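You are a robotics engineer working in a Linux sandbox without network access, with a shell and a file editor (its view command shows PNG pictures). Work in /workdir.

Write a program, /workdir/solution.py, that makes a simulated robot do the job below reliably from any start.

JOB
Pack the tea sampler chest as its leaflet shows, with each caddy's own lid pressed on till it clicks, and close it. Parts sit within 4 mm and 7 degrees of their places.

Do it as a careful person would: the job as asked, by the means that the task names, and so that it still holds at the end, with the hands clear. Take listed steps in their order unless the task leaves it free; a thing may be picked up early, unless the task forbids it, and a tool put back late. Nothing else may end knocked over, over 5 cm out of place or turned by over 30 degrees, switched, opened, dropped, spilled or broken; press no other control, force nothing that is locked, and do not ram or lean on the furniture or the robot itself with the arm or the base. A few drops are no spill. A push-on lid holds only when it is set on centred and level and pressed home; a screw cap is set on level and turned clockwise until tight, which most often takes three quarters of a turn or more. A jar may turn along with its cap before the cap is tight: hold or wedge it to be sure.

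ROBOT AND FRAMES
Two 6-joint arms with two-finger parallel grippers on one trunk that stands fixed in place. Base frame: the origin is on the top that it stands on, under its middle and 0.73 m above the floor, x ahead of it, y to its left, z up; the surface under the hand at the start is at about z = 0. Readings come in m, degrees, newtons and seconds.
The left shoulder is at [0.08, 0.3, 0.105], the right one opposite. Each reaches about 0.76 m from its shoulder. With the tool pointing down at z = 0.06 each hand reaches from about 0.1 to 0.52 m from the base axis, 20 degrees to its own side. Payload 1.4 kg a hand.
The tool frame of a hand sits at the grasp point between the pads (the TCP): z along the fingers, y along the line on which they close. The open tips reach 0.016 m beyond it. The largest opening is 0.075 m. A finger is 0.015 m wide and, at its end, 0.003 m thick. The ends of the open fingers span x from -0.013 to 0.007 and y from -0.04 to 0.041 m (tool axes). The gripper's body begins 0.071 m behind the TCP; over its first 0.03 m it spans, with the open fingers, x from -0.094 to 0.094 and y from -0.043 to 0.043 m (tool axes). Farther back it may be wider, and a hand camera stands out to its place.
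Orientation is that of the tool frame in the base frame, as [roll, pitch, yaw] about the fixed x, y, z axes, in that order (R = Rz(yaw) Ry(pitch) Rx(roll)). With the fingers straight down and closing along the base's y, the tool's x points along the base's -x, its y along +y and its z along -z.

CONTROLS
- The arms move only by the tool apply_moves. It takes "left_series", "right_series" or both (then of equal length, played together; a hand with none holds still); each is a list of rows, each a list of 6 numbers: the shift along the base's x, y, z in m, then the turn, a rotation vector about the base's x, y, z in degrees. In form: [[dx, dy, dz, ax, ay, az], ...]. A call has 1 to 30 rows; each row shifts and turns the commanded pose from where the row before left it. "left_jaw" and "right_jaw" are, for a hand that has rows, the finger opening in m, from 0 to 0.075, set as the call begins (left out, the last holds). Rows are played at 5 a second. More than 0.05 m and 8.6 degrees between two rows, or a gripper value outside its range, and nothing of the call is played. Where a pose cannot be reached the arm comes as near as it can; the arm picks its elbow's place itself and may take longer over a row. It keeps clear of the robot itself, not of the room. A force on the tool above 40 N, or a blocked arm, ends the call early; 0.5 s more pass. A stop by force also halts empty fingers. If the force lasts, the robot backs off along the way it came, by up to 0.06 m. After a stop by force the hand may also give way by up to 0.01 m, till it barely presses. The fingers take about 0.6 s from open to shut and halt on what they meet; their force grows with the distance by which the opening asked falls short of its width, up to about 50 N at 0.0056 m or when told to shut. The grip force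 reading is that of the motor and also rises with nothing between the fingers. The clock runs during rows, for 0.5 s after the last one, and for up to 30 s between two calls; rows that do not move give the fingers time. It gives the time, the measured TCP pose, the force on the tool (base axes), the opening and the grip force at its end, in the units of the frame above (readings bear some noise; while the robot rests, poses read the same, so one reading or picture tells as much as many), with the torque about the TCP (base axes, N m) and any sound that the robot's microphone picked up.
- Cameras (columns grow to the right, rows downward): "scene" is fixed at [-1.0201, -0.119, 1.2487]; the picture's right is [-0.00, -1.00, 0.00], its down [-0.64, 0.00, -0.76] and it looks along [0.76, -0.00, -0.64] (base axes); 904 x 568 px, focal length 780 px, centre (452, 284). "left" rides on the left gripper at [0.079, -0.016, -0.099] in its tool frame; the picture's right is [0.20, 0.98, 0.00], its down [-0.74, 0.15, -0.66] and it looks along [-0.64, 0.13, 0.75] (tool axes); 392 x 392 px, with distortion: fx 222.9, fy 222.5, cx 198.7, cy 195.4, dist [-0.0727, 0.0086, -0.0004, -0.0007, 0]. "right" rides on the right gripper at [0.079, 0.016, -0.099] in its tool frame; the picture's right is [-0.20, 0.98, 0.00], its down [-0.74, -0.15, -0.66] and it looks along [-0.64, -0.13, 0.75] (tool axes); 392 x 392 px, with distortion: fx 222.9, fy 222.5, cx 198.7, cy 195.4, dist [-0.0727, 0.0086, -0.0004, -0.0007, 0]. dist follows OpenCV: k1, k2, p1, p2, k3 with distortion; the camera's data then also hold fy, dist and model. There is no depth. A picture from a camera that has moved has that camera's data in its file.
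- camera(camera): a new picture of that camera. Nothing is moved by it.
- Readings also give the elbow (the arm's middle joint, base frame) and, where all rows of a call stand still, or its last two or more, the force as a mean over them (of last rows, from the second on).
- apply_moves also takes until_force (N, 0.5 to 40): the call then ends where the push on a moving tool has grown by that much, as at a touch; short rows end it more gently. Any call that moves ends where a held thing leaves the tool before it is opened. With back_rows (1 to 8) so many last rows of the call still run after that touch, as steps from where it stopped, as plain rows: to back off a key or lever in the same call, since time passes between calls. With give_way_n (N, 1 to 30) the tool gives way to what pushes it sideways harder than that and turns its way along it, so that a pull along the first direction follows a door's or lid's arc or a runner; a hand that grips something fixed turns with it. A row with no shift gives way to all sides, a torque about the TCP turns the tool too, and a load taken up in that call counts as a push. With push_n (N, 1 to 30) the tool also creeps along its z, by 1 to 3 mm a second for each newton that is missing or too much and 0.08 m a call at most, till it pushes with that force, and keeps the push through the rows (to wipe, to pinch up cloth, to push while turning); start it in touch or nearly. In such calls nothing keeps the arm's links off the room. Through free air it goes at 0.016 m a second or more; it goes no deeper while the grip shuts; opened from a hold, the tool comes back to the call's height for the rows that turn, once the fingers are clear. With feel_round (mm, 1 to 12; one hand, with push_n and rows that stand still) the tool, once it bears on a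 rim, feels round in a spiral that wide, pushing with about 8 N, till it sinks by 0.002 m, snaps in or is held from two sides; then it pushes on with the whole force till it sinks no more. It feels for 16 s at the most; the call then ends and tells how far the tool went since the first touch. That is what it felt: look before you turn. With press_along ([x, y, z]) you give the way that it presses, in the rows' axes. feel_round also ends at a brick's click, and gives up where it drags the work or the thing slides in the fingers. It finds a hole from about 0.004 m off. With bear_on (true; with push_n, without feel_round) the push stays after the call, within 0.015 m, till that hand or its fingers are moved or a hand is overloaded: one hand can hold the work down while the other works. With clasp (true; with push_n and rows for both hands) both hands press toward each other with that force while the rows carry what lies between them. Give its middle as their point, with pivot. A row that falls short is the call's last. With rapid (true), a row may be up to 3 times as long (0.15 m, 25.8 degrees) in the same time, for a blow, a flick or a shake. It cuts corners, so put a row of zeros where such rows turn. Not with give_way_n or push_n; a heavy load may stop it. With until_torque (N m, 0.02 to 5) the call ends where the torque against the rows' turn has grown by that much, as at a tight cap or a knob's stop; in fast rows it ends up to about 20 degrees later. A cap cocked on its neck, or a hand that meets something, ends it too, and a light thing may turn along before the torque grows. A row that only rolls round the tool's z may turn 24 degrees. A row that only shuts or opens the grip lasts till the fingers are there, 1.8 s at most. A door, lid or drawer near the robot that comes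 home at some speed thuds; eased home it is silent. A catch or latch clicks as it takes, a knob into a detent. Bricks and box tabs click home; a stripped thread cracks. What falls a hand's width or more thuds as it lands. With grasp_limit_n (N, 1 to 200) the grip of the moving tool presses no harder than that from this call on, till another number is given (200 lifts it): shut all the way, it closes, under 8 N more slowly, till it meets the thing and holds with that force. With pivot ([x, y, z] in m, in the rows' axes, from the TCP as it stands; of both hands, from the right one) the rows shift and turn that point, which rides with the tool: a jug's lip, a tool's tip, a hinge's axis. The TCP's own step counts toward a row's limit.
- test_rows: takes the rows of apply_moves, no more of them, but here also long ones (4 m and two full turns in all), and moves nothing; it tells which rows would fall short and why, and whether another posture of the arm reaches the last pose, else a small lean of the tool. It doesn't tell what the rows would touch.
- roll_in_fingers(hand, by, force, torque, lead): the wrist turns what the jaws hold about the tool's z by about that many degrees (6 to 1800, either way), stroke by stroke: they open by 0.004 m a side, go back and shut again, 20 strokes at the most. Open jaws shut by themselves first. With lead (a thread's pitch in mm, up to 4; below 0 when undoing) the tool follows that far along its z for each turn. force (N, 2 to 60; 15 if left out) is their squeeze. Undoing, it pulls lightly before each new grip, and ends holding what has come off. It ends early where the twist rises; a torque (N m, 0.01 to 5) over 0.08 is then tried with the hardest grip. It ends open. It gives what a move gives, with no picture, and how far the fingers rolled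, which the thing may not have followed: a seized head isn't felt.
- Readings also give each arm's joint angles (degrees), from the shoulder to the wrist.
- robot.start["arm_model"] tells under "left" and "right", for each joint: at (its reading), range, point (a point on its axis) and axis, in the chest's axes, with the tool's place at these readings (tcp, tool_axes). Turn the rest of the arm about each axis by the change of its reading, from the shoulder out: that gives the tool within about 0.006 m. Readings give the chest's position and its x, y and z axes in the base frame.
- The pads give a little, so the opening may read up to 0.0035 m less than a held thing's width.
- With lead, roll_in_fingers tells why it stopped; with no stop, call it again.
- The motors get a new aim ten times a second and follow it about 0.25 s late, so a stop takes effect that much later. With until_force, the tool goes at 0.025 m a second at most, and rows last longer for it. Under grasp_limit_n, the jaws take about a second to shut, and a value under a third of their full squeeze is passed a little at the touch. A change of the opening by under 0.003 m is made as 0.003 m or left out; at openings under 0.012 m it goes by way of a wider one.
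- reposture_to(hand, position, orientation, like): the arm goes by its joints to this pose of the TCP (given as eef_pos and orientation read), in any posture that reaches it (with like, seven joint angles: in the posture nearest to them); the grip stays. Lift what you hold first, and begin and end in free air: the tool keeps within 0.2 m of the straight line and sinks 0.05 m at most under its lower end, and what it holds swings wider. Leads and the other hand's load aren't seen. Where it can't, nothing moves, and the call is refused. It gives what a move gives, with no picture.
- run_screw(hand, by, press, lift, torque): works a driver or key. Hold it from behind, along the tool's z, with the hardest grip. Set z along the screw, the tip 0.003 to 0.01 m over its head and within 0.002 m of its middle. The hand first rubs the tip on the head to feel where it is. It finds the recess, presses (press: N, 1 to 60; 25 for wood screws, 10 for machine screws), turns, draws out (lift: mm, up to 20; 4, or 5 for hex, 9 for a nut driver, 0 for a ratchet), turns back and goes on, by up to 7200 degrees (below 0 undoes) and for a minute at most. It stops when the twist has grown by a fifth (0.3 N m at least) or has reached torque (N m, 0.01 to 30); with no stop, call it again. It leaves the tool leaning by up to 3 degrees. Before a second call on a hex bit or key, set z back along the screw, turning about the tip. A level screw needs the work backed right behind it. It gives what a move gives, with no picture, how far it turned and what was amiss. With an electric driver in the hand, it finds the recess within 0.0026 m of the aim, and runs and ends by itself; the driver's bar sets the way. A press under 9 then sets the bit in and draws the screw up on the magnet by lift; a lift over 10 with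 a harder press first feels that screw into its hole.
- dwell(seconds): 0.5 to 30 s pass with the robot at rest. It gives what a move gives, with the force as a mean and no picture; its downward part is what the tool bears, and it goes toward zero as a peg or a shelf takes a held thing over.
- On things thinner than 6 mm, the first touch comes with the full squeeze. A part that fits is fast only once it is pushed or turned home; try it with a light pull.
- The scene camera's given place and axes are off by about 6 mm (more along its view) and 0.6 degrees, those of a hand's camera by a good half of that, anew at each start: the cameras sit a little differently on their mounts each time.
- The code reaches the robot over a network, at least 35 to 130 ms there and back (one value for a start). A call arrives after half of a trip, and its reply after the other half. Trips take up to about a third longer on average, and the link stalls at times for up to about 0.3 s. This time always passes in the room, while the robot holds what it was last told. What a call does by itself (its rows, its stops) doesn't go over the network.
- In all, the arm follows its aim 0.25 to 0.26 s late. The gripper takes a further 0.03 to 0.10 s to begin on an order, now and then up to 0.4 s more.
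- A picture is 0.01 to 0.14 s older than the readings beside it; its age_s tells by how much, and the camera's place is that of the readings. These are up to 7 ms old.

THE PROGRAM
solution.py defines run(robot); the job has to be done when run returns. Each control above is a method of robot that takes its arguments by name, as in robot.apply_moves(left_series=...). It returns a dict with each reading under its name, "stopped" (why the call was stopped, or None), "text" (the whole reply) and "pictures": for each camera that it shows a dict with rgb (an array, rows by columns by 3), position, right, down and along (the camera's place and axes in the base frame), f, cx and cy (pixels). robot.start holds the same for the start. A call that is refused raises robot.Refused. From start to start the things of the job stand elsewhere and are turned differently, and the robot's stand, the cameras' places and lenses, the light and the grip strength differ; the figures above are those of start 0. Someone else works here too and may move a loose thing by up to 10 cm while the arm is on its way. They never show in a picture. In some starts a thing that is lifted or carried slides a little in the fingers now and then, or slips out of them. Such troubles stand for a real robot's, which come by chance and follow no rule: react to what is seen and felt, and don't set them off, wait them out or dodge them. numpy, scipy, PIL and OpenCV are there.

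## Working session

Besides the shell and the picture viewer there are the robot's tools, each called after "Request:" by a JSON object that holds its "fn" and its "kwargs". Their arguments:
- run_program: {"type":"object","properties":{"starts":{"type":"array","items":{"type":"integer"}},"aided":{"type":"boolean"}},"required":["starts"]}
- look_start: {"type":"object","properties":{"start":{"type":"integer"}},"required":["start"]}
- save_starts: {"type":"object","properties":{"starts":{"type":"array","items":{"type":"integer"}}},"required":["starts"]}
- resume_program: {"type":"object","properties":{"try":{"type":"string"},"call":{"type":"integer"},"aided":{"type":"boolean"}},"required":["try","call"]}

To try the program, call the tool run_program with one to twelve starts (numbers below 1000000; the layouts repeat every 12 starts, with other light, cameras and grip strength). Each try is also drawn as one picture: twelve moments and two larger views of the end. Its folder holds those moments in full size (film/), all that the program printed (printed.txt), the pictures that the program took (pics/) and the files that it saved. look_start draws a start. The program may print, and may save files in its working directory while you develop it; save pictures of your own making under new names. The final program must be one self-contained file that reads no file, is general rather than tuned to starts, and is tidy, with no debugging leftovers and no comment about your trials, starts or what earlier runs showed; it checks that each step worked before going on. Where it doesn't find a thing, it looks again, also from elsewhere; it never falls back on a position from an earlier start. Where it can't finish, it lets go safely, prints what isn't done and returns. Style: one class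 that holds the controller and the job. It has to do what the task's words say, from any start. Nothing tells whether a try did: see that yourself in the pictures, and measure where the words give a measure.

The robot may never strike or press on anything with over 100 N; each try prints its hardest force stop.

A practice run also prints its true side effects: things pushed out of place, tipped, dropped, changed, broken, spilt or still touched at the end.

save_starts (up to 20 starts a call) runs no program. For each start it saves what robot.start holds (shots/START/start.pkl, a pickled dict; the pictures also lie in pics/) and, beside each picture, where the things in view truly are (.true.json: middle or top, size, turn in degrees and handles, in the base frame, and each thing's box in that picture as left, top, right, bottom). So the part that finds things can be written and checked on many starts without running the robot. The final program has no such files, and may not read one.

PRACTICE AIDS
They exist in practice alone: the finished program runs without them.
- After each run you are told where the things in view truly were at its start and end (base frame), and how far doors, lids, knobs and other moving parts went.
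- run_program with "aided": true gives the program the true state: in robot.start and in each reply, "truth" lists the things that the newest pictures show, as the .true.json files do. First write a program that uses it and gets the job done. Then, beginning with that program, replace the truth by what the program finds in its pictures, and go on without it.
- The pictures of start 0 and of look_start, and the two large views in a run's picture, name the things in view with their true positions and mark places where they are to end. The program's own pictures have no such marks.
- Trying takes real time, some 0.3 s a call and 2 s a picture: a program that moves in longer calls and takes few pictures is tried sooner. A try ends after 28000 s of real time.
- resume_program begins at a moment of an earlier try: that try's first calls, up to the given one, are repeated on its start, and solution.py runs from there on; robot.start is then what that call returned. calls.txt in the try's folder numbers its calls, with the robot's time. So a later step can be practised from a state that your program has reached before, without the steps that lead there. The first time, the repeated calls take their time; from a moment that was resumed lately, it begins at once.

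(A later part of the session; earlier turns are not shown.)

```bash
cd /workdir && sed -n 960,1420p packer.py
```

```text
        """Table poses at which a view from above looks most like the thing."""
        kind, camera, cell = KINDS[thing.kind], self.camera_pose(view.arm), 2 * MM
        places = camera[:2, 3] + 0.12 * camera[:2, 2] / norm(camera[:2, 2]) + self.grid(150, cell)
        marked = view.rgb.mean(2) if kind.mark == 'ridge' else self.surface(view, kind.mark or thing.colour)
        mark, shown, paper = (self.from_above(view, image, places, kind.level * MM)
                              for image in (marked, self.uncovered(view, thing), self.surface(view, 'paper')))
        if kind.mark == 'ridge':
            mark = cv2.morphologyEx(np.log(mark + 10), cv2.MORPH_TOPHAT, np.ones((5, 5))).clip(0, 0.25) / 0.25
        mark = np.where(shown > 0.5, mark, 0.3 if kind.mark else 0) * (cv2.blur(paper * shown, (45, 45)) < 0.3)
        yaws = np.arange(-90, 90, 4) * DEG if kind.mark else [0.0]
        found = self.peaks(*self.match(cv2.GaussianBlur(mark, (0, 0), 1), kind.plan, yaws, cell), places, thing.rest)
        if thing is self.chest:
            return found + self.peaks(*self.match_packed(view, places, cell), places, 0)[:2]
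        if thing.kind == 'caddy':
            return [pose @ self.flat(yaw=turn * DEG) for pose in found for turn in range(0, 90, 18)]
        if thing.kind == 'divider':
            racked = [self.frame(other) for other in self.dividers if other.parent is None and other.base is not None]
            return [pose @ self.flat(y=groove * RACK_PITCH)
                    for pose in racked[:1] + found[:3] for groove in range(-2, 3)]
        return found

    def uncertainty(self, arm, thing):
        """The covariance of a thing's pose before the camera."""
        rows = self.sensitivity(arm, thing, self.state)
        return rows @ self.covariance @ rows.T + self.variance(KINDS[thing.kind].error)

    def nearest_turn(self, thing, pose, reference):
        """Of the poses in which the thing looks the same, that nearest to a reference."""
        step = 2 * np.pi / KINDS[thing.kind].turns
        return pose @ self.flat(yaw=step * round(self.yaw_of(inv(pose) @ reference) / step))

    def slack(self, thing):
        """The covariance of how a thing may have shifted unnoticed: on the table, in its seat, in the fingers."""
        pose = self.frame(thing)
        if thing.parent is None:
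            return self.variance(RESTING, self.pose(pose[:3, :3].T))
        if hasattr(thing.parent, 'joints'):
            pinch = inv(pose) @ self.tool(thing.parent) @ self.flat(z=TCP_TO_PINCH)
            return self.variance(KINDS[thing.kind].slip, pinch)
        return self.variance(SEATED)

    def track(self, view, thing, share=0.5):
        """Refines a thing's pose from a picture.  Tells whether it shows where it is expected."""
        start, covariance = self.seen_from(view.arm, thing), self.uncertainty(view.arm, thing)
        slack, proof = self.slack(thing), -30
        trials = [((3, 2, 2), np.zeros(6)), ((10, 7, 5, 3, 2, 2), np.zeros(6))]
        if np.trace(covariance[:3, :3]) > (7 * MM)**2:
            proof, guesses = KINDS[thing.kind].proof, self.chance.multivariate_normal(np.zeros(6), 1.5 * covariance, 60)
            trials += [((10, 7, 5, 3, 2, 2), guess) for guess in guesses]
        elif thing is view.arm.held:
            down = np.r_[-self.frame(thing)[2, :3], 0, 0, 0]
            trials += [((4, 3, 2, 2), slide * MM * down) for slide in (3, 6, 9)]
        fits = [self.fit_pose(view, thing, start, covariance + slack, *trial) for trial in trials]
        fit = max(fits, key=lambda fit: fit.evidence - 6 * fit.surprise)
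        if fit.matched < 20 or fit.share < share or fit.evidence < proof:
            return False
        if not self.agrees(fit, start, covariance):
            self.covariance[thing.slot, thing.slot] += slack
        self.absorb(view.arm, thing, fit)
        return True

    def check_hold(self, view):
        """Finds the held thing in the fingers, also if it has slid far.  Tells whether it did."""
        thing = view.arm.held
        if self.track(view, thing, 0.3):
            return True
        self.covariance[thing.slot, thing.slot] += 4 * self.slack(thing) + self.variance(TUMBLED / 4)
        if self.track(view, thing):
            return True
        self.attach(thing, thing.parent, self.in_hand(view.arm), GRIPPED)
        return False

    def agrees(self, fit, expected, covariance):
        pull = fit.information @ self.vector(inv(expected) @ fit.pose) - fit.slope
        pull = np.linalg.solve(np.eye(6) + fit.information @ covariance, pull)
        return pull @ covariance @ pull < 18

    def may_lie(self, thing, pose):
        """Whether a thing can be at a pose: neither high in the air nor in a fixture, such as the leaflet."""
        heights = self.heights(thing, pose)
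        above = self.flat(*pose[:2, 3], heights.mean() + 0.02)
        return -0.01 < heights.min() < 0.08 and self.room(above, np.array([[0, 0, 0, 0.01]]), self.fixtures) > 0

    def best_fit(self, view, thing):
        """The most convincing fit of a thing anywhere on the table in this picture, or None."""
        camera, fits = self.camera_pose(view.arm), []
        probe = SimpleNamespace(**{**vars(thing), 'parent': None, 'slot': self.nothing, 'fallen': False})
        for probe.base in self.proposals(view, thing):
            if not self.may_lie(thing, probe.base):
                continue
            covariance = self.uncertainty(view.arm, probe) + self.variance(RESTING * [2, 2, 1, 1, 1, 2])
            start = inv(camera) @ (probe.base if thing.base is None
                                   else self.nearest_turn(thing, probe.base, self.frame(thing)))
            reaches = (6, 4, 3, 2, 2) if thing.kind == 'divider' else (16, 11, 7, 4, 3, 2, 2)
            fits.append(self.fit_pose(view, thing, start, covariance, reaches))
        fits = [fit for fit in fits if fit.share > 0.5 and fit.evidence > KINDS[thing.kind].proof
                and self.has_colour(view, thing, fit.pose)]
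        return max(fits, key=lambda fit: fit.evidence, default=None)

    def search(self, views, thing):
        """Seeks a thing all over some pictures.  Tells whether it was found."""
        fits = [fit for fit in (self.best_fit(view, thing) for view in views) if fit]
        if not fits:
            return False
        fit = max(fits, key=lambda fit: fit.evidence)
        arm = fit.view.arm
        if (thing.base is None or thing.fallen
                or not self.agrees(fit, self.seen_from(arm, thing), self.uncertainty(arm, thing))):
            pose, thing.fallen = self.camera_pose(arm) @ fit.pose, False
            upright = self.flat(*pose[:2, 3], thing.rest, self.yaw_of(pose))
            self.attach(thing, None, upright, RESTING * [10, 10, 1, 1, 1, 5])
        self.absorb(arm, thing, fit)
        return True

    def tumbled_poses(self, view, thing):
        """Rough poses, in any posture and at any height, at which a view may show a fallen thing."""
        kind, camera, cell = KINDS[thing.kind], self.camera_pose(view.arm), 2 * MM
        places = camera[:2, 3] + 0.12 * camera[:2, 2] / norm(camera[:2, 2]) + self.grid(120, cell)
        alike = {'divider': self.dividers, 'cover': [self.chest]}.get(
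            thing.kind, [self.caddies[thing.colour], self.lids[thing.colour]])
        shown, poses = self.uncovered(view, thing, alike), []
        if thing.kind == 'divider':
            light, half = np.log(view.rgb.mean(2) + 10), thing.shape.size[0] / MM
            rims = (cv2.morphologyEx(light, cv2.MORPH_GRADIENT, np.ones((3, 3))) / 0.1 - 0.3).clip(0, 1)
            for level, width in [(level, width) for level in (0.004, 0.018, 0.032, 0.046) for width in (17, 11)]:
                mark = cv2.GaussianBlur(self.from_above(view, np.where(shown, rims, 0.3), places, level), (0, 0), 0.8)
                plan = [(half + 3, width + 2, 0, 1), (half - 3, width - 2, 0, 0), (half - 6, width - 5, 0, -1)]
                rolls = (-90, 90) if width == 17 else (-150, -120, -60, -30, 0, 30, 60, 120, 150, 180)
                poses += [pose @ self.motion([0, 0, 0, roll * DEG, 0, 0]) for roll in rolls for pose in
                          self.peaks(*self.match(mark, plan, np.arange(-90, 90, 4) * DEG, cell), places, level)]
        else:
            mark = self.from_above(view, self.surface(view, kind.mark or thing.colour) * shown, places, kind.level * MM)
            for peak in self.peaks(*self.match(mark, kind.plan, [0.0], cell), places, kind.level * MM)[:2]:
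                ray = peak[:3, 3] - camera[:3, 3]
                for height in (0.02, 0.06):
                    middle = camera[:3, 3] + ray * (height - camera[2, 3]) / ray[2]
                    turns = Rotation.random(kind.postures, self.chance).as_matrix()
                    poses += [self.pose(turn, middle) for turn in (np.eye(3), FINGERS_DOWN, *turns)]
        return [pose @ self.flat(z=-thing.shape.size[2] / 2) for pose in poses]

    def nearby_poses(self, thing):
        """Rough poses round that at which a thing was lost: straight under the hand, and tipped by what it met."""
        middle = self.flat(z=thing.shape.size[2] / 2)
        steps = [[0, 0, height, 0, 0, 0] for height in range(0, 80, 10)]
        steps += list(self.chance.normal([0, 0, 25, 0, 0, 0], [20, 20, 15, 25, 25, 12], (300, 6)))
        return [self.displaced(self.frame(thing) @ middle, step * MM_DEG) @ inv(middle) for step in steps]

    def settled(self, thing, pose):
        """The nearest pose in which a thing lies flat on the table, on the rack or in the chest."""
        middle = self.flat(z=thing.shape.size[2] / 2)
        axis = max((*pose[:3, :3].T, *-pose[:3, :3].T), key=lambda axis: axis[2])
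        turn = np.cross(axis, [0, 0, 1]) / np.sinc(np.arccos(min(axis[2], 1)) / np.pi)
        pose = self.displaced(pose @ middle, np.r_[0, 0, 0, turn]) @ inv(middle)
        lowest = self.heights(thing, pose).min()
        in_chest = (abs(inv(self.frame(self.chest)) @ pose @ middle)[:2, 3] < self.chest.shape.size[:2]).all()
        return self.raised(pose, (CHEST_FLOOR if in_chest else RACK_HEIGHT * (lowest > RACK_HEIGHT / 2)) - lowest)

    def weigh(self, views, thing, pose, spread):
        """Fits a pose, give or take spread in base axes, to several pictures in turn and sums up the evidence."""
        middle = self.pose(pose[:3, :3].T, [0, 0, thing.shape.size[2] / 2])
        covariance, evidence = self.variance(spread, middle), 0.0
        for view in views:
            camera, covariance = self.camera_pose(view.arm), covariance + self.variance(RELEASED, middle)
            fit = self.fit_pose(view, thing, inv(camera) @ pose, covariance, (5, 3, 2, 2))
            pose, covariance = camera @ fit.pose, inv(fit.information + inv(covariance))
            telling = self.shows_face(fit.pose) if thing.kind == 'divider' else self.has_colour(view, thing, fit.pose)
            evidence += fit.evidence if telling else min(fit.evidence, 0) * (thing.kind != 'divider')
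        return SimpleNamespace(pose=pose, evidence=evidence)

    def likeliest_pose(self, views, thing):
        """The pose, in any posture, that several pictures agree on best, and its spread; None if there is none."""
        loose, claims = self.variance(TUMBLED, self.flat(z=thing.shape.size[2] / 2)), []
        wide = [((16, 11, 7, 5, 3), 30)] * 2 if thing is self.cover else []
        for view in views:
            camera, order = self.camera_pose(view.arm), sorted(views, key=lambda other: other is not view)
            poses = inv(camera) @ (self.nearby_poses(thing) + self.proposals(view, thing)
                                   + self.tumbled_poses(view, thing))
            for reaches, kept in (((10, 7), 60), *wide, ((7, 5, 3, 2), 8)):
                fits = [self.fit_pose(view, thing, pose, loose, reaches) for pose in poses
                        if thing.kind != 'divider' or self.shows_face(pose)]
                poses = [fit.pose for fit in sorted(fits, key=lambda fit: -fit.evidence)[:kept]]
            for pose in poses:
                free = self.weigh(order, thing, camera @ pose, TUMBLED)
                level = self.weigh(order, thing, self.settled(thing, free.pose), RESTING)
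                claims += [(free.evidence, free.pose, TUMBLED / 4),
                           (1.15 * level.evidence, self.settled(thing, level.pose), RESTING)]
        least = min(2 * KINDS[thing.kind].proof, 450)
        claims = [claim for claim in claims if claim[0] > least and self.may_lie(thing, claim[1])]
        return max(claims, key=lambda claim: claim[0])[1:] if claims else None

    def rummage(self, views, thing):
        """Seeks a thing that may have fallen over in several pictures.  Tells whether it was found."""
        if KINDS[thing.kind].mark and self.search(views, thing):
            claim = self.weigh(views, thing, self.frame(thing), TUMBLED / 3).pose, TUMBLED / 6
        else:
            thing.fallen = True
            claim = self.likeliest_pose(views, thing)
        if claim is None:
            return False
        self.attach(thing, None, *claim, self.pose(claim[0][:3, :3].T))
        return sum(self.track(view, thing) for view in views) > 0

    def find_leaflet(self, views):
        """The pose of the middle of the leaflet's foot, with y to its back; None if it is not seen."""
        cell = 5 * MM
        places, votes = [0.4, 0] + self.grid(110, cell), 0
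        for view in views:
            table = self.surface(view, 'table') | self.surface(view, 'shade')
            ballot = (self.surface(view, 'paper') - table * 1.0) * self.uncovered(view, None)
            votes = votes + self.from_above(view, ballot, places, 0)
        scores, yaws = self.match(votes.clip(-1, 1), LEAFLET_PLAN, np.arange(-180, 0, 2) * DEG, cell)
        best = np.unravel_index(scores.argmax(), scores.shape)
        return self.flat(*places[best], 0, yaws[best]) if scores[best] > 0.3 else None

    def plate_side(self, view):
        """Positive if the chest's brass plate is on the side noted as -y, negative if on the other."""
        pose = self.seen_from(view.arm, self.chest)
        side = -np.sign(pose[:3, 1] @ pose[:3, 3])
        spots = np.array([(x, side * CHEST_Y, z) for x in range(-72, 73, 4) for z in (11, 21)])
        points = self.carry(pose, spots * MM)
        pixels = self.project(view, points)
        shown = self.inside(view, pixels) & ~self.hidden(points, self.obstacles(view, self.chest))
        light = np.log(self.sample(view, pixels[None])[0, :, 1] + 10)
        plate, wood = light[shown & (abs(spots[:, 0]) < 29)], light[shown & (abs(spots[:, 0]) > 37)]
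        if min(len(plate), len(wood)) < 8:
            return 0.0
        return -side * (np.median(plate) - np.median(wood) - 0.22)

    # ------------------------------------------------------------------ looking round

    def bearing(self, arm, pose):
        """A pose's direction (degrees, to the arm's inner side) and distance from the arm's foot."""
        x, y = pose[:2, 3] - arm.foot
        return arm.sign * np.arctan2(y, x) / DEG, np.hypot(x, y)

    def look_from(self, arm, pose):
        self.travel(arm, pose)
        return self.take_picture(arm)

    def sight(self, view, thing):
        """Finds a thing in a picture, where it is expected or elsewhere."""
        if thing is self.chest and view.arm.held is self.cover:
            if sum(self.track(view, part) for part in (thing, *self.lids.values())) > 1:
                return True
        return thing.base is not None and self.track(view, thing) or not thing.fallen and self.search([view], thing)

    def viewpoints(self, thing, arm):
        """Arms and posts for finding a thing: round where it was last seen, then all over the table."""
        if arm and thing.base is not None:
            azimuth, radius = self.bearing(arm, self.frame(thing))
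            tilt = np.clip(300 * (radius - 0.36), 0, 30)
            for aside, back, turn in ((0, 0.02, 0), (-15, 0.05, 30), (15, 0.05, -30)):
                yield arm, (np.clip(azimuth + aside, *SWEEP[arm.side]), np.clip(radius - back, 0.16, 0.4),
                            0.14 + 1.5 * MM * tilt, turn, tilt)
        for more, tilt in ((0, 0), (-45, 20), (45, 20)):
            for side, posts in SURVEY.items():
                for azimuth, radius, turn in posts:
                    yield self.arms[side], (azimuth, radius, 0.14, more or turn, tilt)

    def locate(self, thing, arm=None):
        """Looks for a thing till it is found."""
        views = []
        for looker, post in self.viewpoints(thing, arm):
            if self.other(looker).held:
                continue
            views.append(self.look_from(looker, self.post(looker, *post)))
            if not thing.fallen and self.sight(views[-1], thing):
                return
            if len(views) % 3 == 0 and thing.base is not None and thing is not self.chest:
                if self.rummage(views[-3:], thing):
                    return
        raise RuntimeError(f'the {thing.name} cannot be found')

    def look_for_fallen(self, thing):
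        """Looks for a thing that has slipped out of the fingers; with the right arm, unless it fell far to the left."""
        arm = min(self.arms.values(), key=lambda arm: self.bearing(arm, self.frame(thing))[1] - 0.08 * arm.sign)
        self.travel(arm, self.aloft(arm, self.tool(arm)))
        self.set_jaw(arm, 0.07)
        self.locate(thing, arm)

    def calibrate_camera(self, arm):
        """Finds how the camera sits on its mount, by the fingers at two openings."""
        for opening in (0.03, 0.07):
            view = self.take_picture(arm)
            self.track(view, view.jaws)
            self.set_jaw(arm, opening)

    def study_chest(self):
        """Looks at the chest from several sides, which calibrates the arm, and finds its front."""
        arm, front = self.right, 0.0
        for back, turn, height, tilt in CHEST_VIEWS:
            chest = self.frame(self.chest)
            across = chest[:3, 1] * np.sign(chest[:2, 1] @ (chest[:2, 3] - arm.foot))
            azimuth = self.bearing(arm, chest)[0] * DEG
            yaw = np.arctan2(across[1], across[0]) if turn is None else azimuth + turn * DEG
            view = self.look_from(arm, self.leaned(arm, self.hand_pose(
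                chest[:3, 3] - back * across + [0, 0, height], yaw, tilt * DEG)))
            if not self.sight(view, self.chest):
                self.locate(self.chest, arm)
            elif turn is None:
                front += self.plate_side(view)
        if front < 0:
            self.attach(self.chest, None, self.frame(self.chest) @ self.flat(yaw=np.pi), RESTING)

    def study_caddies(self):
        """Calibrates the left arm by looking at the caddies from several sides.  Returns the views."""
        views = []
        for azimuth, radius, turn in SURVEY['left']:
            view = self.look_from(self.left, self.post(self.left, azimuth, radius, 0.14, turn))
            known = [caddy for caddy in self.caddies.values() if caddy.base is not None]
            for caddy in sorted(known, key=lambda caddy: norm(self.seen_from(view.arm, caddy)[:2, 3]))[:3]:
                self.track(view, caddy)
            views.append(view)
        return views

    def survey(self):
        """Calibrates the arms and notes where everything stands."""
        self.calibrate_camera(self.left)
        self.park(self.left)
        self.calibrate_camera(self.right)
        self.locate(self.chest)
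        self.study_chest()
        views = [self.look_from(self.right, self.post(self.right, azimuth, radius, 0.14, turn))
                 for azimuth, radius, turn in SURVEY['right']]
        leaflet = self.find_leaflet(views)
        if leaflet is not None:
            lean = self.motion([0, 0, 0, -LEAFLET_LEAN, 0, 0])
            self.leaflet = self.box((-222, 222), (-7, 300), (0, 307)) @ inv(leaflet @ lean)
            self.fixtures += [self.leaflet, self.box((-900, 900), (WALL_BEHIND, 900), (0, 900)) @ inv(leaflet)]
        missing = [thing for thing in self.things[1:] if not self.search(views, thing)]
        views = self.study_caddies()
        for thing in missing:
            if not self.search(views, thing):
                self.locate(thing)
        for divider in self.dividers:
            self.fixtures.append(self.box((-90, 90), (-20, 20), (-5, 9)) @ inv(self.frame(divider)))
        self.table = ConvexHull([self.frame(thing)[:2, 3] for thing in self.things]).equations

    # ------------------------------------------------------------------ room for the hand

    def box(self, xs, ys, zs):
        return self.solid([(x, y, z) for x in xs for y in ys for z in zs])

    @staticmethod
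    def bare(points):
        """Points that need no room round them."""
        return np.pad(points, ((0, 0), (0, 1)))

    @cache
    def hand(self, *openings):
        """The hand at some openings, in the tool frame: points with the room that each needs, and solids."""
        finger = np.array([(x, opening / MM / 2 - 0.5 + y, z, max(0, -z / 12))
                           for opening in openings for z in np.r_[15, 12:-47:-4]
                           for x in np.linspace(-np.interp(-z, [-15, -12, 46], [5.5, 8.8, 64]), 7, 4)
                           for y in (0, np.interp(-z, [-13, 11.5, 46], [3.4, 9.25, 36]))])
        body = [(x, y, z, 6) for x in np.linspace(-94, 10, 6) for y in (-46, -15, 15, 46) for z in (-71, -105)]
        body += [(70 * np.cos(angle) - 44, 70 * np.sin(angle), -140, 6) for angle in np.arange(12) * 30 * DEG]
        camera = [(x, y, z, 4) for x, z in ((95, -85), (79, -99), (110, -103), (10, -105)) for y in (-38, -13, 13, 38)]
        parts = [finger, finger * [1, -1, 1, 1], np.array(body), np.array(camera)]
        return SimpleNamespace(points=np.vstack(parts) * MM, solids=[self.solid(part[:, :3]) for part in parts])

    def hand_solids(self, arm):
        return self.placed_solids(self.hand(round(arm.gap, 3)), self.tool(arm), 0)

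    def surroundings(self, arm, spared):
        """The solids that an arm has to keep clear of while it handles a thing."""
        parked = self.post(self.other(arm), *PARKED[self.other(arm).side])
        solids = self.fixtures + [self.box((-100, 100), (-100, 100), (-250, 15)) @ inv(parked)]
        for thing in self.things:
            if thing.base is not None and thing is not spared:
                solids += self.placed_solids(thing.shape, self.frame(thing), 0)
        return solids

    def rooms(self, pose, points, solids):
        """How far points of the hand stay from each of the solids; negative if they reach into it."""
        planes, firsts = np.vstack(solids), np.cumsum([0] + [len(solid) for solid in solids[:-1]])
        distances = self.carry(pose, points[:, :3]) @ planes[:, :3].T + planes[:, 3]
        return (np.maximum.reduceat(distances, firsts, axis=1) - points[:, 3:]).min(0)

    def room(self, pose, points, solids):
        return self.rooms(pose, points, solids).min()

    def ease(self, arm, poses, opening, solids):
        """A score for working at a pose and on the way to it.  It falls with each grip that missed there."""
        margin = min(self.margin(arm, pose) for pose in poses) / DEG
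        if margin < 1:
            return OUT_OF_REACH + margin
        points = self.hand(opening).points
        room = min(self.room(pose, points, solids) for pose in poses) / MM
        over_table = (self.carry(poses[0], points[:, :3])[:, 2] - points[:, 3]).min() / MM
        twist = abs(self.solve(arm, poses[0])[4:]) @ [0.1, 0.02] / DEG
        misses = sum(norm(self.difference(poses[0], pose) / MM_DEG) < 25 for pose in self.missed)
        return (min(margin, 6) + 2 * min(room, 8) + 10 * min(room + 2, 0) + 20 * min(over_table + 1.5, 0)
                - twist - 10 * misses)

    def like_turns(self, thing, most=24):
        count = min(KINDS[thing.kind].turns, most)
        return [self.flat(yaw=2 * np.pi * step / count) for step in range(count)]

    def best_turn(self, arm, thing, pose, grasp, opening, solids):
        """Of a thing's like turns at a pose, that which suits a grasp best, and its score."""
        turns, lift = self.like_turns(thing), KINDS[thing.kind].lift
        scores = [self.ease(arm, (tool, self.raised(tool, lift)), opening, solids)
                  for tool in (pose @ turn @ grasp.pose for turn in turns)]
        return turns[np.argmax(scores)], max(scores)

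    # ------------------------------------------------------------------ grasps

    @staticmethod
    def changed(grasp, **changes):
        return SimpleNamespace(**{**vars(grasp), **changes})

    def backed(self, pose, grasp, distance):
        """The tool's pose some way before it has a grasp of a thing at a pose."""
        return pose @ grasp.pose @ self.flat(*grasp.back * distance)

    def upright_grasps(self, thing, steepest):
        """The grasps from above in which a thing goes into its seat.

        A grasp has the tool's pose in the thing's frame, the way back from it in the tool frame,
        the thing's width between the fingers, their opening before they shut, and a score.
        """
        kind, grasps = KINDS[thing.kind], []
        for (yaw, width), tilt in product(kind.widths.items(), np.arange(0, steepest + 1, 5) * DEG):
            corner = 7 * MM * (np.cos(tilt) + np.sin(tilt) - 1)
            pinch = self.hand_pose([thing.handhold, 0, kind.pinch + corner], yaw * DEG, tilt)
            pose = pinch @ self.flat(z=-TCP_TO_PINCH)
            grasps.append(SimpleNamespace(pose=pose, back=pose[2, :3], width=width, opening=width + kind.leeway,
                                          score=-0.4 * tilt / DEG - 0.1 * yaw))
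        return grasps

    def all_grasps(self, thing):
        """The grasps of a thing from all sides.

        A hold has its middle, the roll of the closing line, the width, how far from the middle
        the fingers pinch (along x and across), and the tilts of the hand.
        """
        all_round, grasps = range(0, 360, 15), []
        holds = {'caddy': [((0, 0, 23), 0, 44, (11, 13), all_round)],
                 'lid': [((0, 0, 7), 0, 40, (0, 2.5), all_round)]
                 + [((0, 0, 7), roll, 13.7, (0, 12), [0]) for roll in (-90, 90)],
                 'divider': [((0, 0, 17), 0, 4, (thing.shape.size[0] / MM - 16, 3), all_round)]
                 + [((side * thing.handhold / MM, 0, 17), roll, 34, (0, 3), (0, 10, 20))
                    for roll in (-90, 90) for side in (-1, 1)],
                 'cover': [((0, 0, 55), 0, 12, (0, 0), range(-45, 46, 15))]
                 + [((0, y, 12), 0, 5, (0, 0), [180]) for y in (-57, 57)]}
        for middle, roll, width, (along, across), tilts in holds[thing.kind]:
            for tilt in np.multiply(tilts, DEG):
                pinch = np.array([-along * np.sin(tilt), 0, across * np.cos(tilt)]) * MM
                corner = 7 * MM * (abs(np.cos(tilt)) + abs(np.sin(tilt)) - 1)
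                pose = (self.motion([*middle, roll, 0, 0] * MM_DEG) @ self.hand_pose(pinch, 0, tilt)
                        @ self.flat(z=-TCP_TO_PINCH - corner))
                grasps.append(SimpleNamespace(pose=pose, back=np.array([0, 0, -1]), width=width * MM,
                                              opening=(width + 22) * MM, score=0))
        return grasps

    def turned_grasps(self, thing, grasps):
        """The grasps in each of up to four like turns of the thing."""
        return [self.changed(grasp, pose=turn @ grasp.pose) for grasp in grasps for turn in self.like_turns(thing, 4)]

    def takings(self, arm, thing, source, grasps):
```

```bash
cd /workdir && sed -n 1420,1873p packer.py
```

```text
    def takings(self, arm, thing, source, grasps):
        """Those of the grasps with which an arm can take a thing at a pose, with the turn that suits each."""
        solids, takings = self.surroundings(arm, thing), []
        for grasp in grasps:
            for opening, penalty in ((grasp.opening, 0), (grasp.width + KINDS[thing.kind].slack, 12)):
                turn, score = self.best_turn(arm, thing, source, grasp, opening, solids)
                if score > PASSABLE:
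                    takings.append(self.changed(grasp, turn=turn, opening=opening, score=grasp.score + score - penalty))
        return takings

    def leavings(self, arm, thing, target, grasps):
        """Those of the grasps with which an arm can leave a thing at a pose, the best first."""
        solids = self.surroundings(arm, thing)
        scores = [self.best_turn(arm, thing, target, grasp, grasp.width, solids)[1] for grasp in grasps]
        return sorted((self.changed(grasp, score=grasp.score + score) for grasp, score in zip(grasps, scores)
                       if score > PASSABLE), key=lambda grasp: -grasp.score)

    def final_grasps(self, thing, target):
        """The grasps in which the right hand can put a thing at a target; steep ones only if no other can."""
        for more in (0, 10, 20):
            grasps = self.upright_grasps(thing, KINDS[thing.kind].steepest + more)
            grasps = self.leavings(self.right, thing, target, grasps)
            if grasps:
                return grasps
        raise RuntimeError(f'the place of the {thing.name} is out of reach')

    def direct_grasp(self, thing, source, finals):
        """The easiest of the final grasps for the right hand to take a thing at a pose, or None."""
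        return max(self.takings(self.right, thing, source, finals), key=lambda grasp: grasp.score, default=None)

    def free_spots(self, thing, posture):
        """Free places among the things on the table for a thing in a posture, and the room round each."""
        solids = self.surroundings(self.right, thing)
        outline = self.bare(thing.shape.edges[::5, :3])
        for azimuth in np.arange(-40, 75, 8) * DEG:
            for radius in (0.22, 0.26, 0.3, 0.34, 0.38, 0.42):
                place = self.right.foot + radius * np.array([np.cos(azimuth), np.sin(azimuth)])
                spot = self.flat(*place, 0, azimuth - 20 * DEG) @ self.flat(*-posture[:2, 3]) @ posture
                room = self.room(spot, outline, solids)
                if room > 0.015 and (self.table @ [*place, 1]).max() < 0.04:
                    yield spot, min(room, 0.04)

    # ------------------------------------------------------------------ taking and leaving

    def in_hand(self, arm):
        return inv(self.tool(arm)) @ self.frame(arm.held)

    def present_grasp(self, arm):
        return self.changed(arm.grasp, pose=inv(self.in_hand(arm)))

    def grip(self, arm, thing, grasp):
        """Goes in from before a thing, looks again, and shuts the fingers.  Tells whether they hold it."""
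        kind = KINDS[thing.kind]
        self.move(arm, self.backed(self.frame(thing), grasp, kind.hover * 0.8), 0.008)
        self.move(arm, self.frame(thing) @ grasp.pose, 0.008)
        if thing.kind == 'divider' or self.track(self.take_picture(arm), thing, 0.4) or thing.parent:
            for _ in range(3):
                miss = self.difference(self.frame(thing) @ grasp.pose, self.tool(arm))
                if norm(miss[:3]) > 1.6 * MM or norm(miss[3:]) > 1.2 * DEG:
                    self.move(arm, self.frame(thing) @ grasp.pose, 0.004)
            self.set_jaw(arm, 0.0, kind.force)
            if abs(arm.gap - grasp.width + 1.5 * MM) < 2.4 * MM + 0.02 * arm.gap:
                offset = self.vector(inv(self.tool(arm)) @ self.frame(thing) @ grasp.pose) * [1, 0, 1, 0, 1, 0]
                self.attach(thing, arm, self.motion(offset) @ inv(grasp.pose), GRIPPED * (3 if thing.fallen else 1),
                            grasp.pose @ self.flat(z=TCP_TO_PINCH))
                arm.held, arm.grasp = thing, grasp
                return True
            self.set_jaw(arm, grasp.opening)
        self.move(arm, self.backed(self.frame(thing), grasp, kind.hover))
        return False

    def take(self, arm, thing, grasp):
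        """Takes a thing and lifts it.  Tells whether the hand holds it, as it does not if it has moved."""
        kind, turned = KINDS[thing.kind], self.changed(grasp, pose=grasp.turn @ grasp.pose)
        aim = self.frame(thing) @ turned.pose
        self.travel(arm, self.backed(self.frame(thing), turned, kind.hover), **{arm.side + '_jaw': grasp.opening})
        if not self.sight(self.take_picture(arm), thing) and not (thing.fallen and thing.kind == 'divider'):
            self.locate(thing, arm)
        miss = self.difference(self.backed(self.frame(thing), turned, kind.hover), self.tool(arm))
        thing.home = self.frame(thing)
        lined_up = norm(miss[:3]) < 10 * MM and norm(miss[3:]) < 8 * DEG
        if lined_up and self.grip(arm, thing, turned):
            self.move(arm, self.raised(self.tool(arm), kind.lift), 0.008)
            return True
        self.missed.append(aim)
        if lined_up and thing.kind == 'divider':
            self.locate(thing, arm)
        return False

    def bring(self, arm, holder, seat):
        """Carries the held thing over its seat on a holder.  Returns the seat, turned to suit."""
        thing = arm.held
        for _ in range(4):
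            grasp = self.present_grasp(arm)
            seat = seat @ self.best_turn(arm, thing, self.frame(holder) @ seat, grasp, grasp.width,
                                         self.surroundings(arm, thing))[0]
            self.travel(arm, self.raised(self.frame(holder) @ seat @ grasp.pose, KINDS[thing.kind].lift))
            view = self.take_picture(arm)
            self.check_hold(view)
            if holder and not self.sight(view, self.chest):
                self.locate(self.chest, arm)
            if holder and holder is not self.chest:
                self.track(view, holder, 0.3)
            if norm((self.frame(thing) - self.frame(holder) @ seat)[:2, 3]) < 8 * MM:
                break
        return seat

    def misfit(self, thing, holder, seat):
        """A thing's shift and turn from its seat on a holder, in mm and degrees in the seat's axes."""
        pose = self.frame(thing)
        return self.vector(inv(self.nearest_turn(thing, self.frame(holder) @ seat, pose)) @ pose) / MM_DEG

    def guide(self, arm, holder, seat, *waypoints, sway=(0, 0), touching=True):
        """Leads the held thing through offsets from its seat, and returns its misfit.

        A waypoint gives the rows to take, x, y and z in mm, and roll and pitch in degrees.
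        Swaying in x and y lets edges that catch slip into place.
        """
        origin, grasp = self.frame(holder) @ seat, inv(self.in_hand(arm))
        last, path = self.vector(inv(origin) @ self.frame(arm.held)) / MM_DEG, []
        for rows, *offset in waypoints:
            offset = np.r_[offset, np.zeros(6 - len(offset))]
            for step in np.linspace(last, offset, rows + 1)[1:]:
                step[:2] += sway * np.sin(2 * np.pi * len(path) / np.array([8, 6]))
                path.append(self.solve(arm, origin @ self.motion(step * MM_DEG) @ grasp))
            last = offset
        self.follow(arm, path, touching)
        return self.misfit(arm.held, holder, seat)

    def line_up(self, arm, holder, seat, *offset):
        """Holds the thing at an offset from its seat, takes a close look, and corrects the pose."""
        self.guide(arm, holder, seat, (6, *offset), touching=False)
        view = self.take_picture(arm)
        for thing in (arm.held, self.chest, *(self.lids.values() if arm.held is self.cover else ())):
            self.track(view, thing)
        if holder is not self.chest:
            self.track(view, holder, 0.3)
        for _ in range(3):
            if norm(self.misfit(arm.held, holder, seat)[:2] - offset[:2]) > 1.3:
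                self.guide(arm, holder, seat, (4, *offset), touching=False)

    def seek(self, arm, holder, seat, above, below, rows, sway):
        """Lowers the held thing from one height over its seat to another, and tries all round if it catches.

        Returns the aim at which it went in, or None.
        """
        for x, y in SEEKING:
            aim = seat @ self.flat(x * MM, y * MM)
            self.guide(arm, holder, aim, (6 if x else 2, 0, 0, above), (rows, 0, 0, below + 4), sway=(sway, sway))
            if self.guide(arm, holder, aim, (5, 0, 0, below))[2] > below + 5 and not x:
                self.check_hold(self.take_picture(arm))
            if self.misfit(arm.held, holder, aim)[2] < below + 5:
                return aim
        return None

    def slot_in(self, arm, chest, seat):
        """Puts the held divider in: one end first, and pressing that end to the wall while the other comes down."""
        half, crossing = arm.held.shape.size[0] / MM, arm.held is not self.dividers[0]
        pose, grasp = self.raised(self.frame(chest) @ seat, 0.04), inv(self.in_hand(arm))
        end = max((1, -1), key=lambda end: self.margin(arm, pose @ self.motion([0, 0, 0, 0, 0.1 * end, 0]) @ grasp))
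        pitch = end * 5.5 / half / DEG
        self.line_up(arm, chest, seat, -2 * end, 0, 44, 0, pitch)
        self.guide(arm, chest, seat, (26, -2 * end, 0, 24, 0, pitch), (6, 2 * end, 0, 24, 0, pitch), sway=(0, 1.5))
        self.guide(arm, chest, seat, (3, 4 * end, 0, 24, 0, pitch), (14, 9 * end, 0, 18 if crossing else 11, 0, 0))
        if crossing:
            self.guide(arm, chest, seat, (4, 0, 0, 17), (20, 0, 0, 8), sway=(4, 0))
        return self.guide(arm, chest, seat, (8, 0, 0, -5))[2] < 5 and self.leave(arm, chest, seat)

    def stand_in(self, arm, chest, seat):
        """Lowers the held caddy into its cell."""
        self.line_up(arm, chest, seat, 0, 0, 40)
        aim = self.seek(arm, chest, seat, 38, 22, 18, 1)
        return aim is not None and self.guide(arm, chest, aim, (10, 0, 0, 2))[2] < 10 and self.leave(arm, chest, seat)

    def push(self, arm, pose, force):
        """Presses down at a pose.  The joints are led past it as far as they give, so the tool stays upright."""
        joints = self.solve(arm, pose)
        give = -force * self.jacobian(arm, joints)[2] / STIFFNESS
        self.follow(arm, [joints + give * share for share in (0.2, 0.4, 0.6, 0.8, 0.9, 1, 1)], touching=True)

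    def press(self, arm, pose, forces):
        """Presses harder and harder till a lid clicks, and eases off.  Tells whether it did."""
        for force in forces:
            if 'snap' not in self.heard:
                self.push(arm, pose, force)
        self.move(arm, self.raised(pose, -MM), touching=True)
        return 'snap' in self.heard

    def press_on(self, arm, caddy, seat):
        """Sets the held lid on its caddy and presses it home: in the grip, or else with the fingertips."""
        self.line_up(arm, caddy, seat, 0, 0, 13)
        self.heard, lid = '', arm.held
        aim = self.seek(arm, caddy, seat, 12, -1, 12, 0.8)
        if aim is None:
            return False
        pose = self.frame(caddy) @ aim @ inv(self.in_hand(arm))
        clicked = self.press(arm, pose, (12, 18))
        self.release(arm, caddy, seat)
        if not clicked:
            pose[:3, 3] = self.carry(self.frame(caddy) @ aim, [0, 0, lid.shape.size[2]]) - 0.016 * pose[:3, 2]
            self.set_jaw(arm, 0.0, 20)
            self.move(arm, pose, 0.004, touching=True)
            clicked = self.press(arm, pose, (12, 18, 25, 33))
            self.move(arm, self.raised(pose, 0.03))
        return clicked

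    def close_over(self, arm, chest, seat):
        """Slides the held chest lid over the caddies and the liner."""
        self.line_up(arm, chest, seat, 0, 0, 38)
        self.guide(arm, chest, seat, (10, 0, 0, 15), touching=False)
        aim = self.seek(arm, chest, seat, 15, 1, 22, 1.5)
        return aim is not None and self.guide(arm, chest, aim, (6, 0, 0, -5))[2] < 2.5 and self.leave(arm, chest, seat)

    def release(self, arm, holder, seat):
        """Leaves the held thing in its seat, and takes the fingers up, out of the way."""
        thing, arm.held = arm.held, None
        seated = self.nearest_turn(thing, seat, inv(self.frame(holder)) @ self.frame(thing))
        self.attach(thing, holder, seated, RELEASED)
        thing.fallen = seat[2, 2] < 0.99
        self.move(arm, self.tool(arm), touching=True)
        self.set_jaw(arm, arm.grasp.width + KINDS[thing.kind].slack)
        self.move(arm, self.raised(self.tool(arm), KINDS[thing.kind].hover), 0.008)

    def leave(self, arm, holder, seat):
        """Lets go of the held thing, and looks whether it sits in its place."""
        thing = arm.held
        self.release(arm, holder, seat)
        view = self.take_picture(arm)
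        self.track(view, self.chest)
        if not self.track(view, thing, 0.3):
            self.locate(thing, arm)
        return thing.parent is holder

    def set_down(self, arm, spot):
        """Sets the held thing down on a spot, and looks where it stands."""
        thing, spot = arm.held, self.bring(arm, None, spot)
        self.guide(arm, None, spot, (14, *-4 * spot[2, :3]))
        self.release(arm, None, spot)
        self.sight(self.take_picture(arm), thing)

    def put_away(self, arm):
        """Sets the held thing down where it was taken from, or else on a free spot."""
        thing, grasp = arm.held, self.present_grasp(arm)
        solids = self.surroundings(arm, thing)
        hanging = self.settled(thing, self.post(arm, 0, 0.25, 0.1) @ self.in_hand(arm))
        posture = self.raised(hanging, -self.heights(thing, hanging).min())
        spots = [(thing.home, 0.2), *self.free_spots(thing, posture)]
        self.set_down(arm, max(spots, key=lambda spot: 200 * spot[1] + self.best_turn(
            arm, thing, spot[0], grasp, grasp.width, solids)[1])[0])

    # ------------------------------------------------------------------ things that cannot be taken directly

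    def relay(self, thing, finals):
        """Stands a thing on a spot where the right hand can take it in a final grasp.  Tells whether there is one."""
        source, ways = self.frame(thing), []
        grasps = self.upright_grasps(thing, 55) + (self.all_grasps(thing) if thing.fallen else [])
        takings = {side: self.takings(arm, thing, source, grasps) for side, arm in self.arms.items()}
        for spot, room in self.free_spots(thing, np.eye(4)):
            distance = norm((spot - source)[:2, 3])
            onward = distance < 0.3 and self.direct_grasp(thing, spot, finals)
            for side, arm in self.arms.items() if onward else ():
                ways += [(grasp.score + onward.score + 200 * room - 30 * distance, arm, grasp, spot)
                         for grasp in self.leavings(arm, thing, spot, takings[side])[:1]]
        if ways:
            _, arm, grasp, spot = max(ways, key=lambda way: way[0])
            if self.take(arm, thing, grasp):
                self.set_down(arm, spot)
        return bool(ways)

    def apart(self, first, second):
        """How far two hands that grasp one thing stay from each other, also as either draws back."""
        return min(self.room(self.backed(inv(still.pose), moving, distance),
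                             self.hand(moving.width, moving.opening).points,
                             self.hand(still.width, still.opening).solids)
                   for moving, still in ((first, second), (second, first)) for distance in (0, 0.02, 0.05))

    def lookout(self, arm, pose, grasp):
        """The tool's pose for a first look, a little from the side, at a thing that the other hand holds out."""
        return self.backed(pose, grasp, 0.08) @ self.flat(y=0.05 * arm.sign)

    def meeting(self, giver, held, grasp):
        """The best pose in mid-air for a thing to pass from a grasp of one hand to one of the other, or None."""
        taker, places = self.other(giver), []
        across = Rotation.align_vectors([0, giver.sign, 0], (held.pose - grasp.pose)[:3, 2])[0].as_matrix()
        hands = [(arm, way.opening, [way.pose, self.backed(np.eye(4), way, 0.08)])
                 for arm, way in ((giver, held), (taker, grasp))]
        hands[1][2].append(self.lookout(taker, np.eye(4), grasp))
        points = self.bare(np.vstack([self.carry(pose, self.hand(opening).points[:, :3])
                                      for _, opening, poses in hands for pose in poses]))
        for spin, bank, (x, y) in product(range(0, 360, 15), (0, -25, 25), MEETING_PLACES):
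            place = self.pose(self.turn(0, bank * DEG) @ self.turn(1, spin * DEG) @ across, [x, y, 0])
            place = self.raised(place, -self.headroom(place, points))
            ease = min(self.ease(arm, place @ poses, opening, self.fixtures) for arm, opening, poses in hands)
            cramped = (0.03 - self.rooms(place, points, self.fixtures)).clip(0).sum()
            if ease > 50 * place[2, 3]:
                places.append((ease - 50 * place[2, 3] - 400 * cramped + self.chance.uniform(0, 2), place))
        return max(places, key=lambda place: place[0])[1] if places else None

    def next_handover(self, giver, thing, held, finals):
        """The other hand's grasp and the meeting place on the way to one of the final grasps, or None."""
        def promise(grasp):
            room = min(self.apart(held, grasp), 0.015)
            if giver is self.right and room > 0.004:
                room = min(room, max(self.apart(grasp, final) for final in finals))
            return room / MM + 0.05 * grasp.score

        grasps = finals if giver is self.left else self.turned_grasps(thing, self.all_grasps(thing))
        for grasp in sorted(grasps, key=promise, reverse=True)[:16]:
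            place = self.meeting(giver, held, grasp) if self.apart(held, grasp) > 0.004 else None
            if place is not None and (giver is self.left or self.next_handover(self.left, thing, grasp, finals)):
                return grasp, place
        return None

    def hand_over(self, giver, grasp, place):
        """Passes the held thing to the other hand.  Tells whether that has it."""
        thing, taker, held = giver.held, self.other(giver), self.present_grasp(giver)
        self.travel(giver, place @ held.pose)
        self.check_hold(self.take_picture(giver))
        posture = slice(giver.slot.stop - 6, giver.slot.stop)
        self.covariance[posture, posture] += np.diag(UNUSUAL_POSTURE**2)
        self.travel(taker, self.lookout(taker, self.frame(thing), grasp), **{taker.side + '_jaw': grasp.opening})
        passed = self.track(self.take_picture(taker), thing)
        if passed:
            self.move(taker, self.backed(self.frame(thing), grasp, 0.045), 0.01)
            self.track(self.take_picture(taker), thing)
            passed = self.grip(taker, thing, grasp)
        arm, way = (giver, held) if passed else (taker, grasp)
        arm.held = None
        self.set_jaw(arm, way.opening)
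        self.move(arm, self.backed(self.frame(thing), way, 0.08), 0.01)
        self.park(arm)
        return passed

    def turn_over(self, thing, finals):
        """Takes a thing as it lies, and passes it from hand to hand till the right one has a final grasp."""
        finals = self.turned_grasps(thing, finals[:3])
        takings = [(arm, grasp) for arm in self.arms.values()
                   for grasp in self.takings(arm, thing, self.frame(thing), self.all_grasps(thing))]
        takings.sort(key=lambda taking: -taking[1].score)
        for arm, grasp in takings[:6]:
            if self.next_handover(arm, thing, grasp, finals):
                break
        else:
            raise RuntimeError(f'the {thing.name} is out of reach')
        if not self.take(arm, thing, grasp):
            return False
        self.attach(thing, arm, self.in_hand(arm) @ grasp.turn, 3 * GRIPPED, grasp.pose)
        passed = False
        for _ in range(7):
            if not self.check_hold(self.take_picture(arm)) and thing.kind == 'caddy':
                break
            if passed and arm is self.right:
                return True
            way = self.next_handover(arm, thing, self.present_grasp(arm), finals)
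            if way is None:
                break
            passed = self.hand_over(arm, *way)
            arm = self.other(arm) if passed else arm
        self.put_away(arm)
        return False

    # ------------------------------------------------------------------ the job

    def fetch(self, thing, target):
        """Works toward having a thing in the right hand, held for a target.  Tells whether it is."""
        finals = self.final_grasps(thing, target)
        grasp = self.direct_grasp(thing, self.frame(thing), finals)
        if grasp:
            return self.take(self.right, thing, grasp)
        if thing.kind != 'divider' and self.relay(thing, finals):
            return False
        return self.turn_over(thing, finals)

    def attempt(self, thing, holder, seat, method):
        """One try at taking a thing and putting it in its seat by a method.  Tells whether it sits there."""
        arm = self.right
        if thing.kind != 'lid' and (abs(self.misfit(thing, holder, seat)) < IN_PLACE).all():
            self.attach(thing, holder, inv(self.frame(holder)) @ self.frame(thing), RELEASED)
            return True
        if not self.fetch(thing, self.frame(holder) @ seat):
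            return False
        for _ in range(3 if thing.kind == 'divider' else 2):
            if method(arm, holder, self.bring(arm, holder, seat)):
                return True
            if not arm.held:
                return False
            self.move(arm, self.raised(self.tool(arm), KINDS[thing.kind].lift * 0.6))
            self.covariance[thing.slot, thing.slot] += self.slack(thing)
        self.put_away(arm)
        return False

    def install(self, thing, holder, seat, method):
        """Puts a thing in its seat, and fetches it again if it is lost on the way.  Tells whether it sits there."""
        lost = False
        try:
            for _ in range(16):
                try:
                    if lost:
                        self.look_for_fallen(thing)
                    lost = False
                    if self.attempt(thing, holder, seat, method):
                        self.packed.append(thing.name)
                        return True
                except LookupError as loss:
                    print(f'Trouble: {loss}.')
                    lost = True
            print(f'Trouble: the {thing.name} does not go into its place.')
        except RuntimeError as trouble:
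            print(f'Trouble: {trouble}.')
        self.let_go()
        return False

    def stages(self):
        """The leaflet's stages.  The order of the steps within each, as (thing, holder, seat, method), is free."""
        chest = self.chest
        yield [(self.dividers[0], chest, self.flat(z=CHEST_FLOOR), self.slot_in)]
        yield [(divider, chest, self.flat(x * MM, 0, CHEST_FLOOR, np.pi / 2), self.slot_in)
               for divider, x in zip(self.dividers[1:], (SLOT_X, -SLOT_X))]
        nearest_first = sorted(CELLS, key=lambda colour: self.bearing(self.right, self.frame(self.caddies[colour]))[1])
        yield [(self.caddies[colour], chest, self.flat(*np.multiply(CELLS[colour], MM), CHEST_FLOOR), self.stand_in)
               for colour in nearest_first]
        yield [(self.lids[colour], self.caddies[colour], self.flat(z=CADDY_SHOULDER * MM), self.press_on)
               for colour in CELLS]
        yield [(self.cover, chest, self.flat(z=CHEST_RIM), self.close_over)]

    def let_go(self):
        """Sets down what the hands hold, and parks them."""
        for arm in self.arms.values():
            try:
                if arm.held:
                    self.put_away(arm)
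            except LookupError as loss:
                print(f'Trouble: {loss}.')
        for arm in self.arms.values():
            if not arm.parked:
                self.park(arm)

    def pack(self):
        """Does the job, or lets go and tells what is left of it."""
        try:
            self.survey()
            for stage in self.stages():
                postponed = [step for step in stage if not self.install(*step)]
                if not all(self.install(*step) for step in postponed):
                    break
        except (RuntimeError, ValueError, self.robot.Refused) as trouble:
            print(f'Trouble: {trouble}.')
        self.let_go()
        left_over = [thing.name for thing in self.things[1:] if thing.name not in self.packed]
        print('Not packed: ' + ', '.join(left_over) + '.' if left_over else 'The chest is packed and closed.')


def run(robot):
    TeaChestPacker(robot).pack()
```

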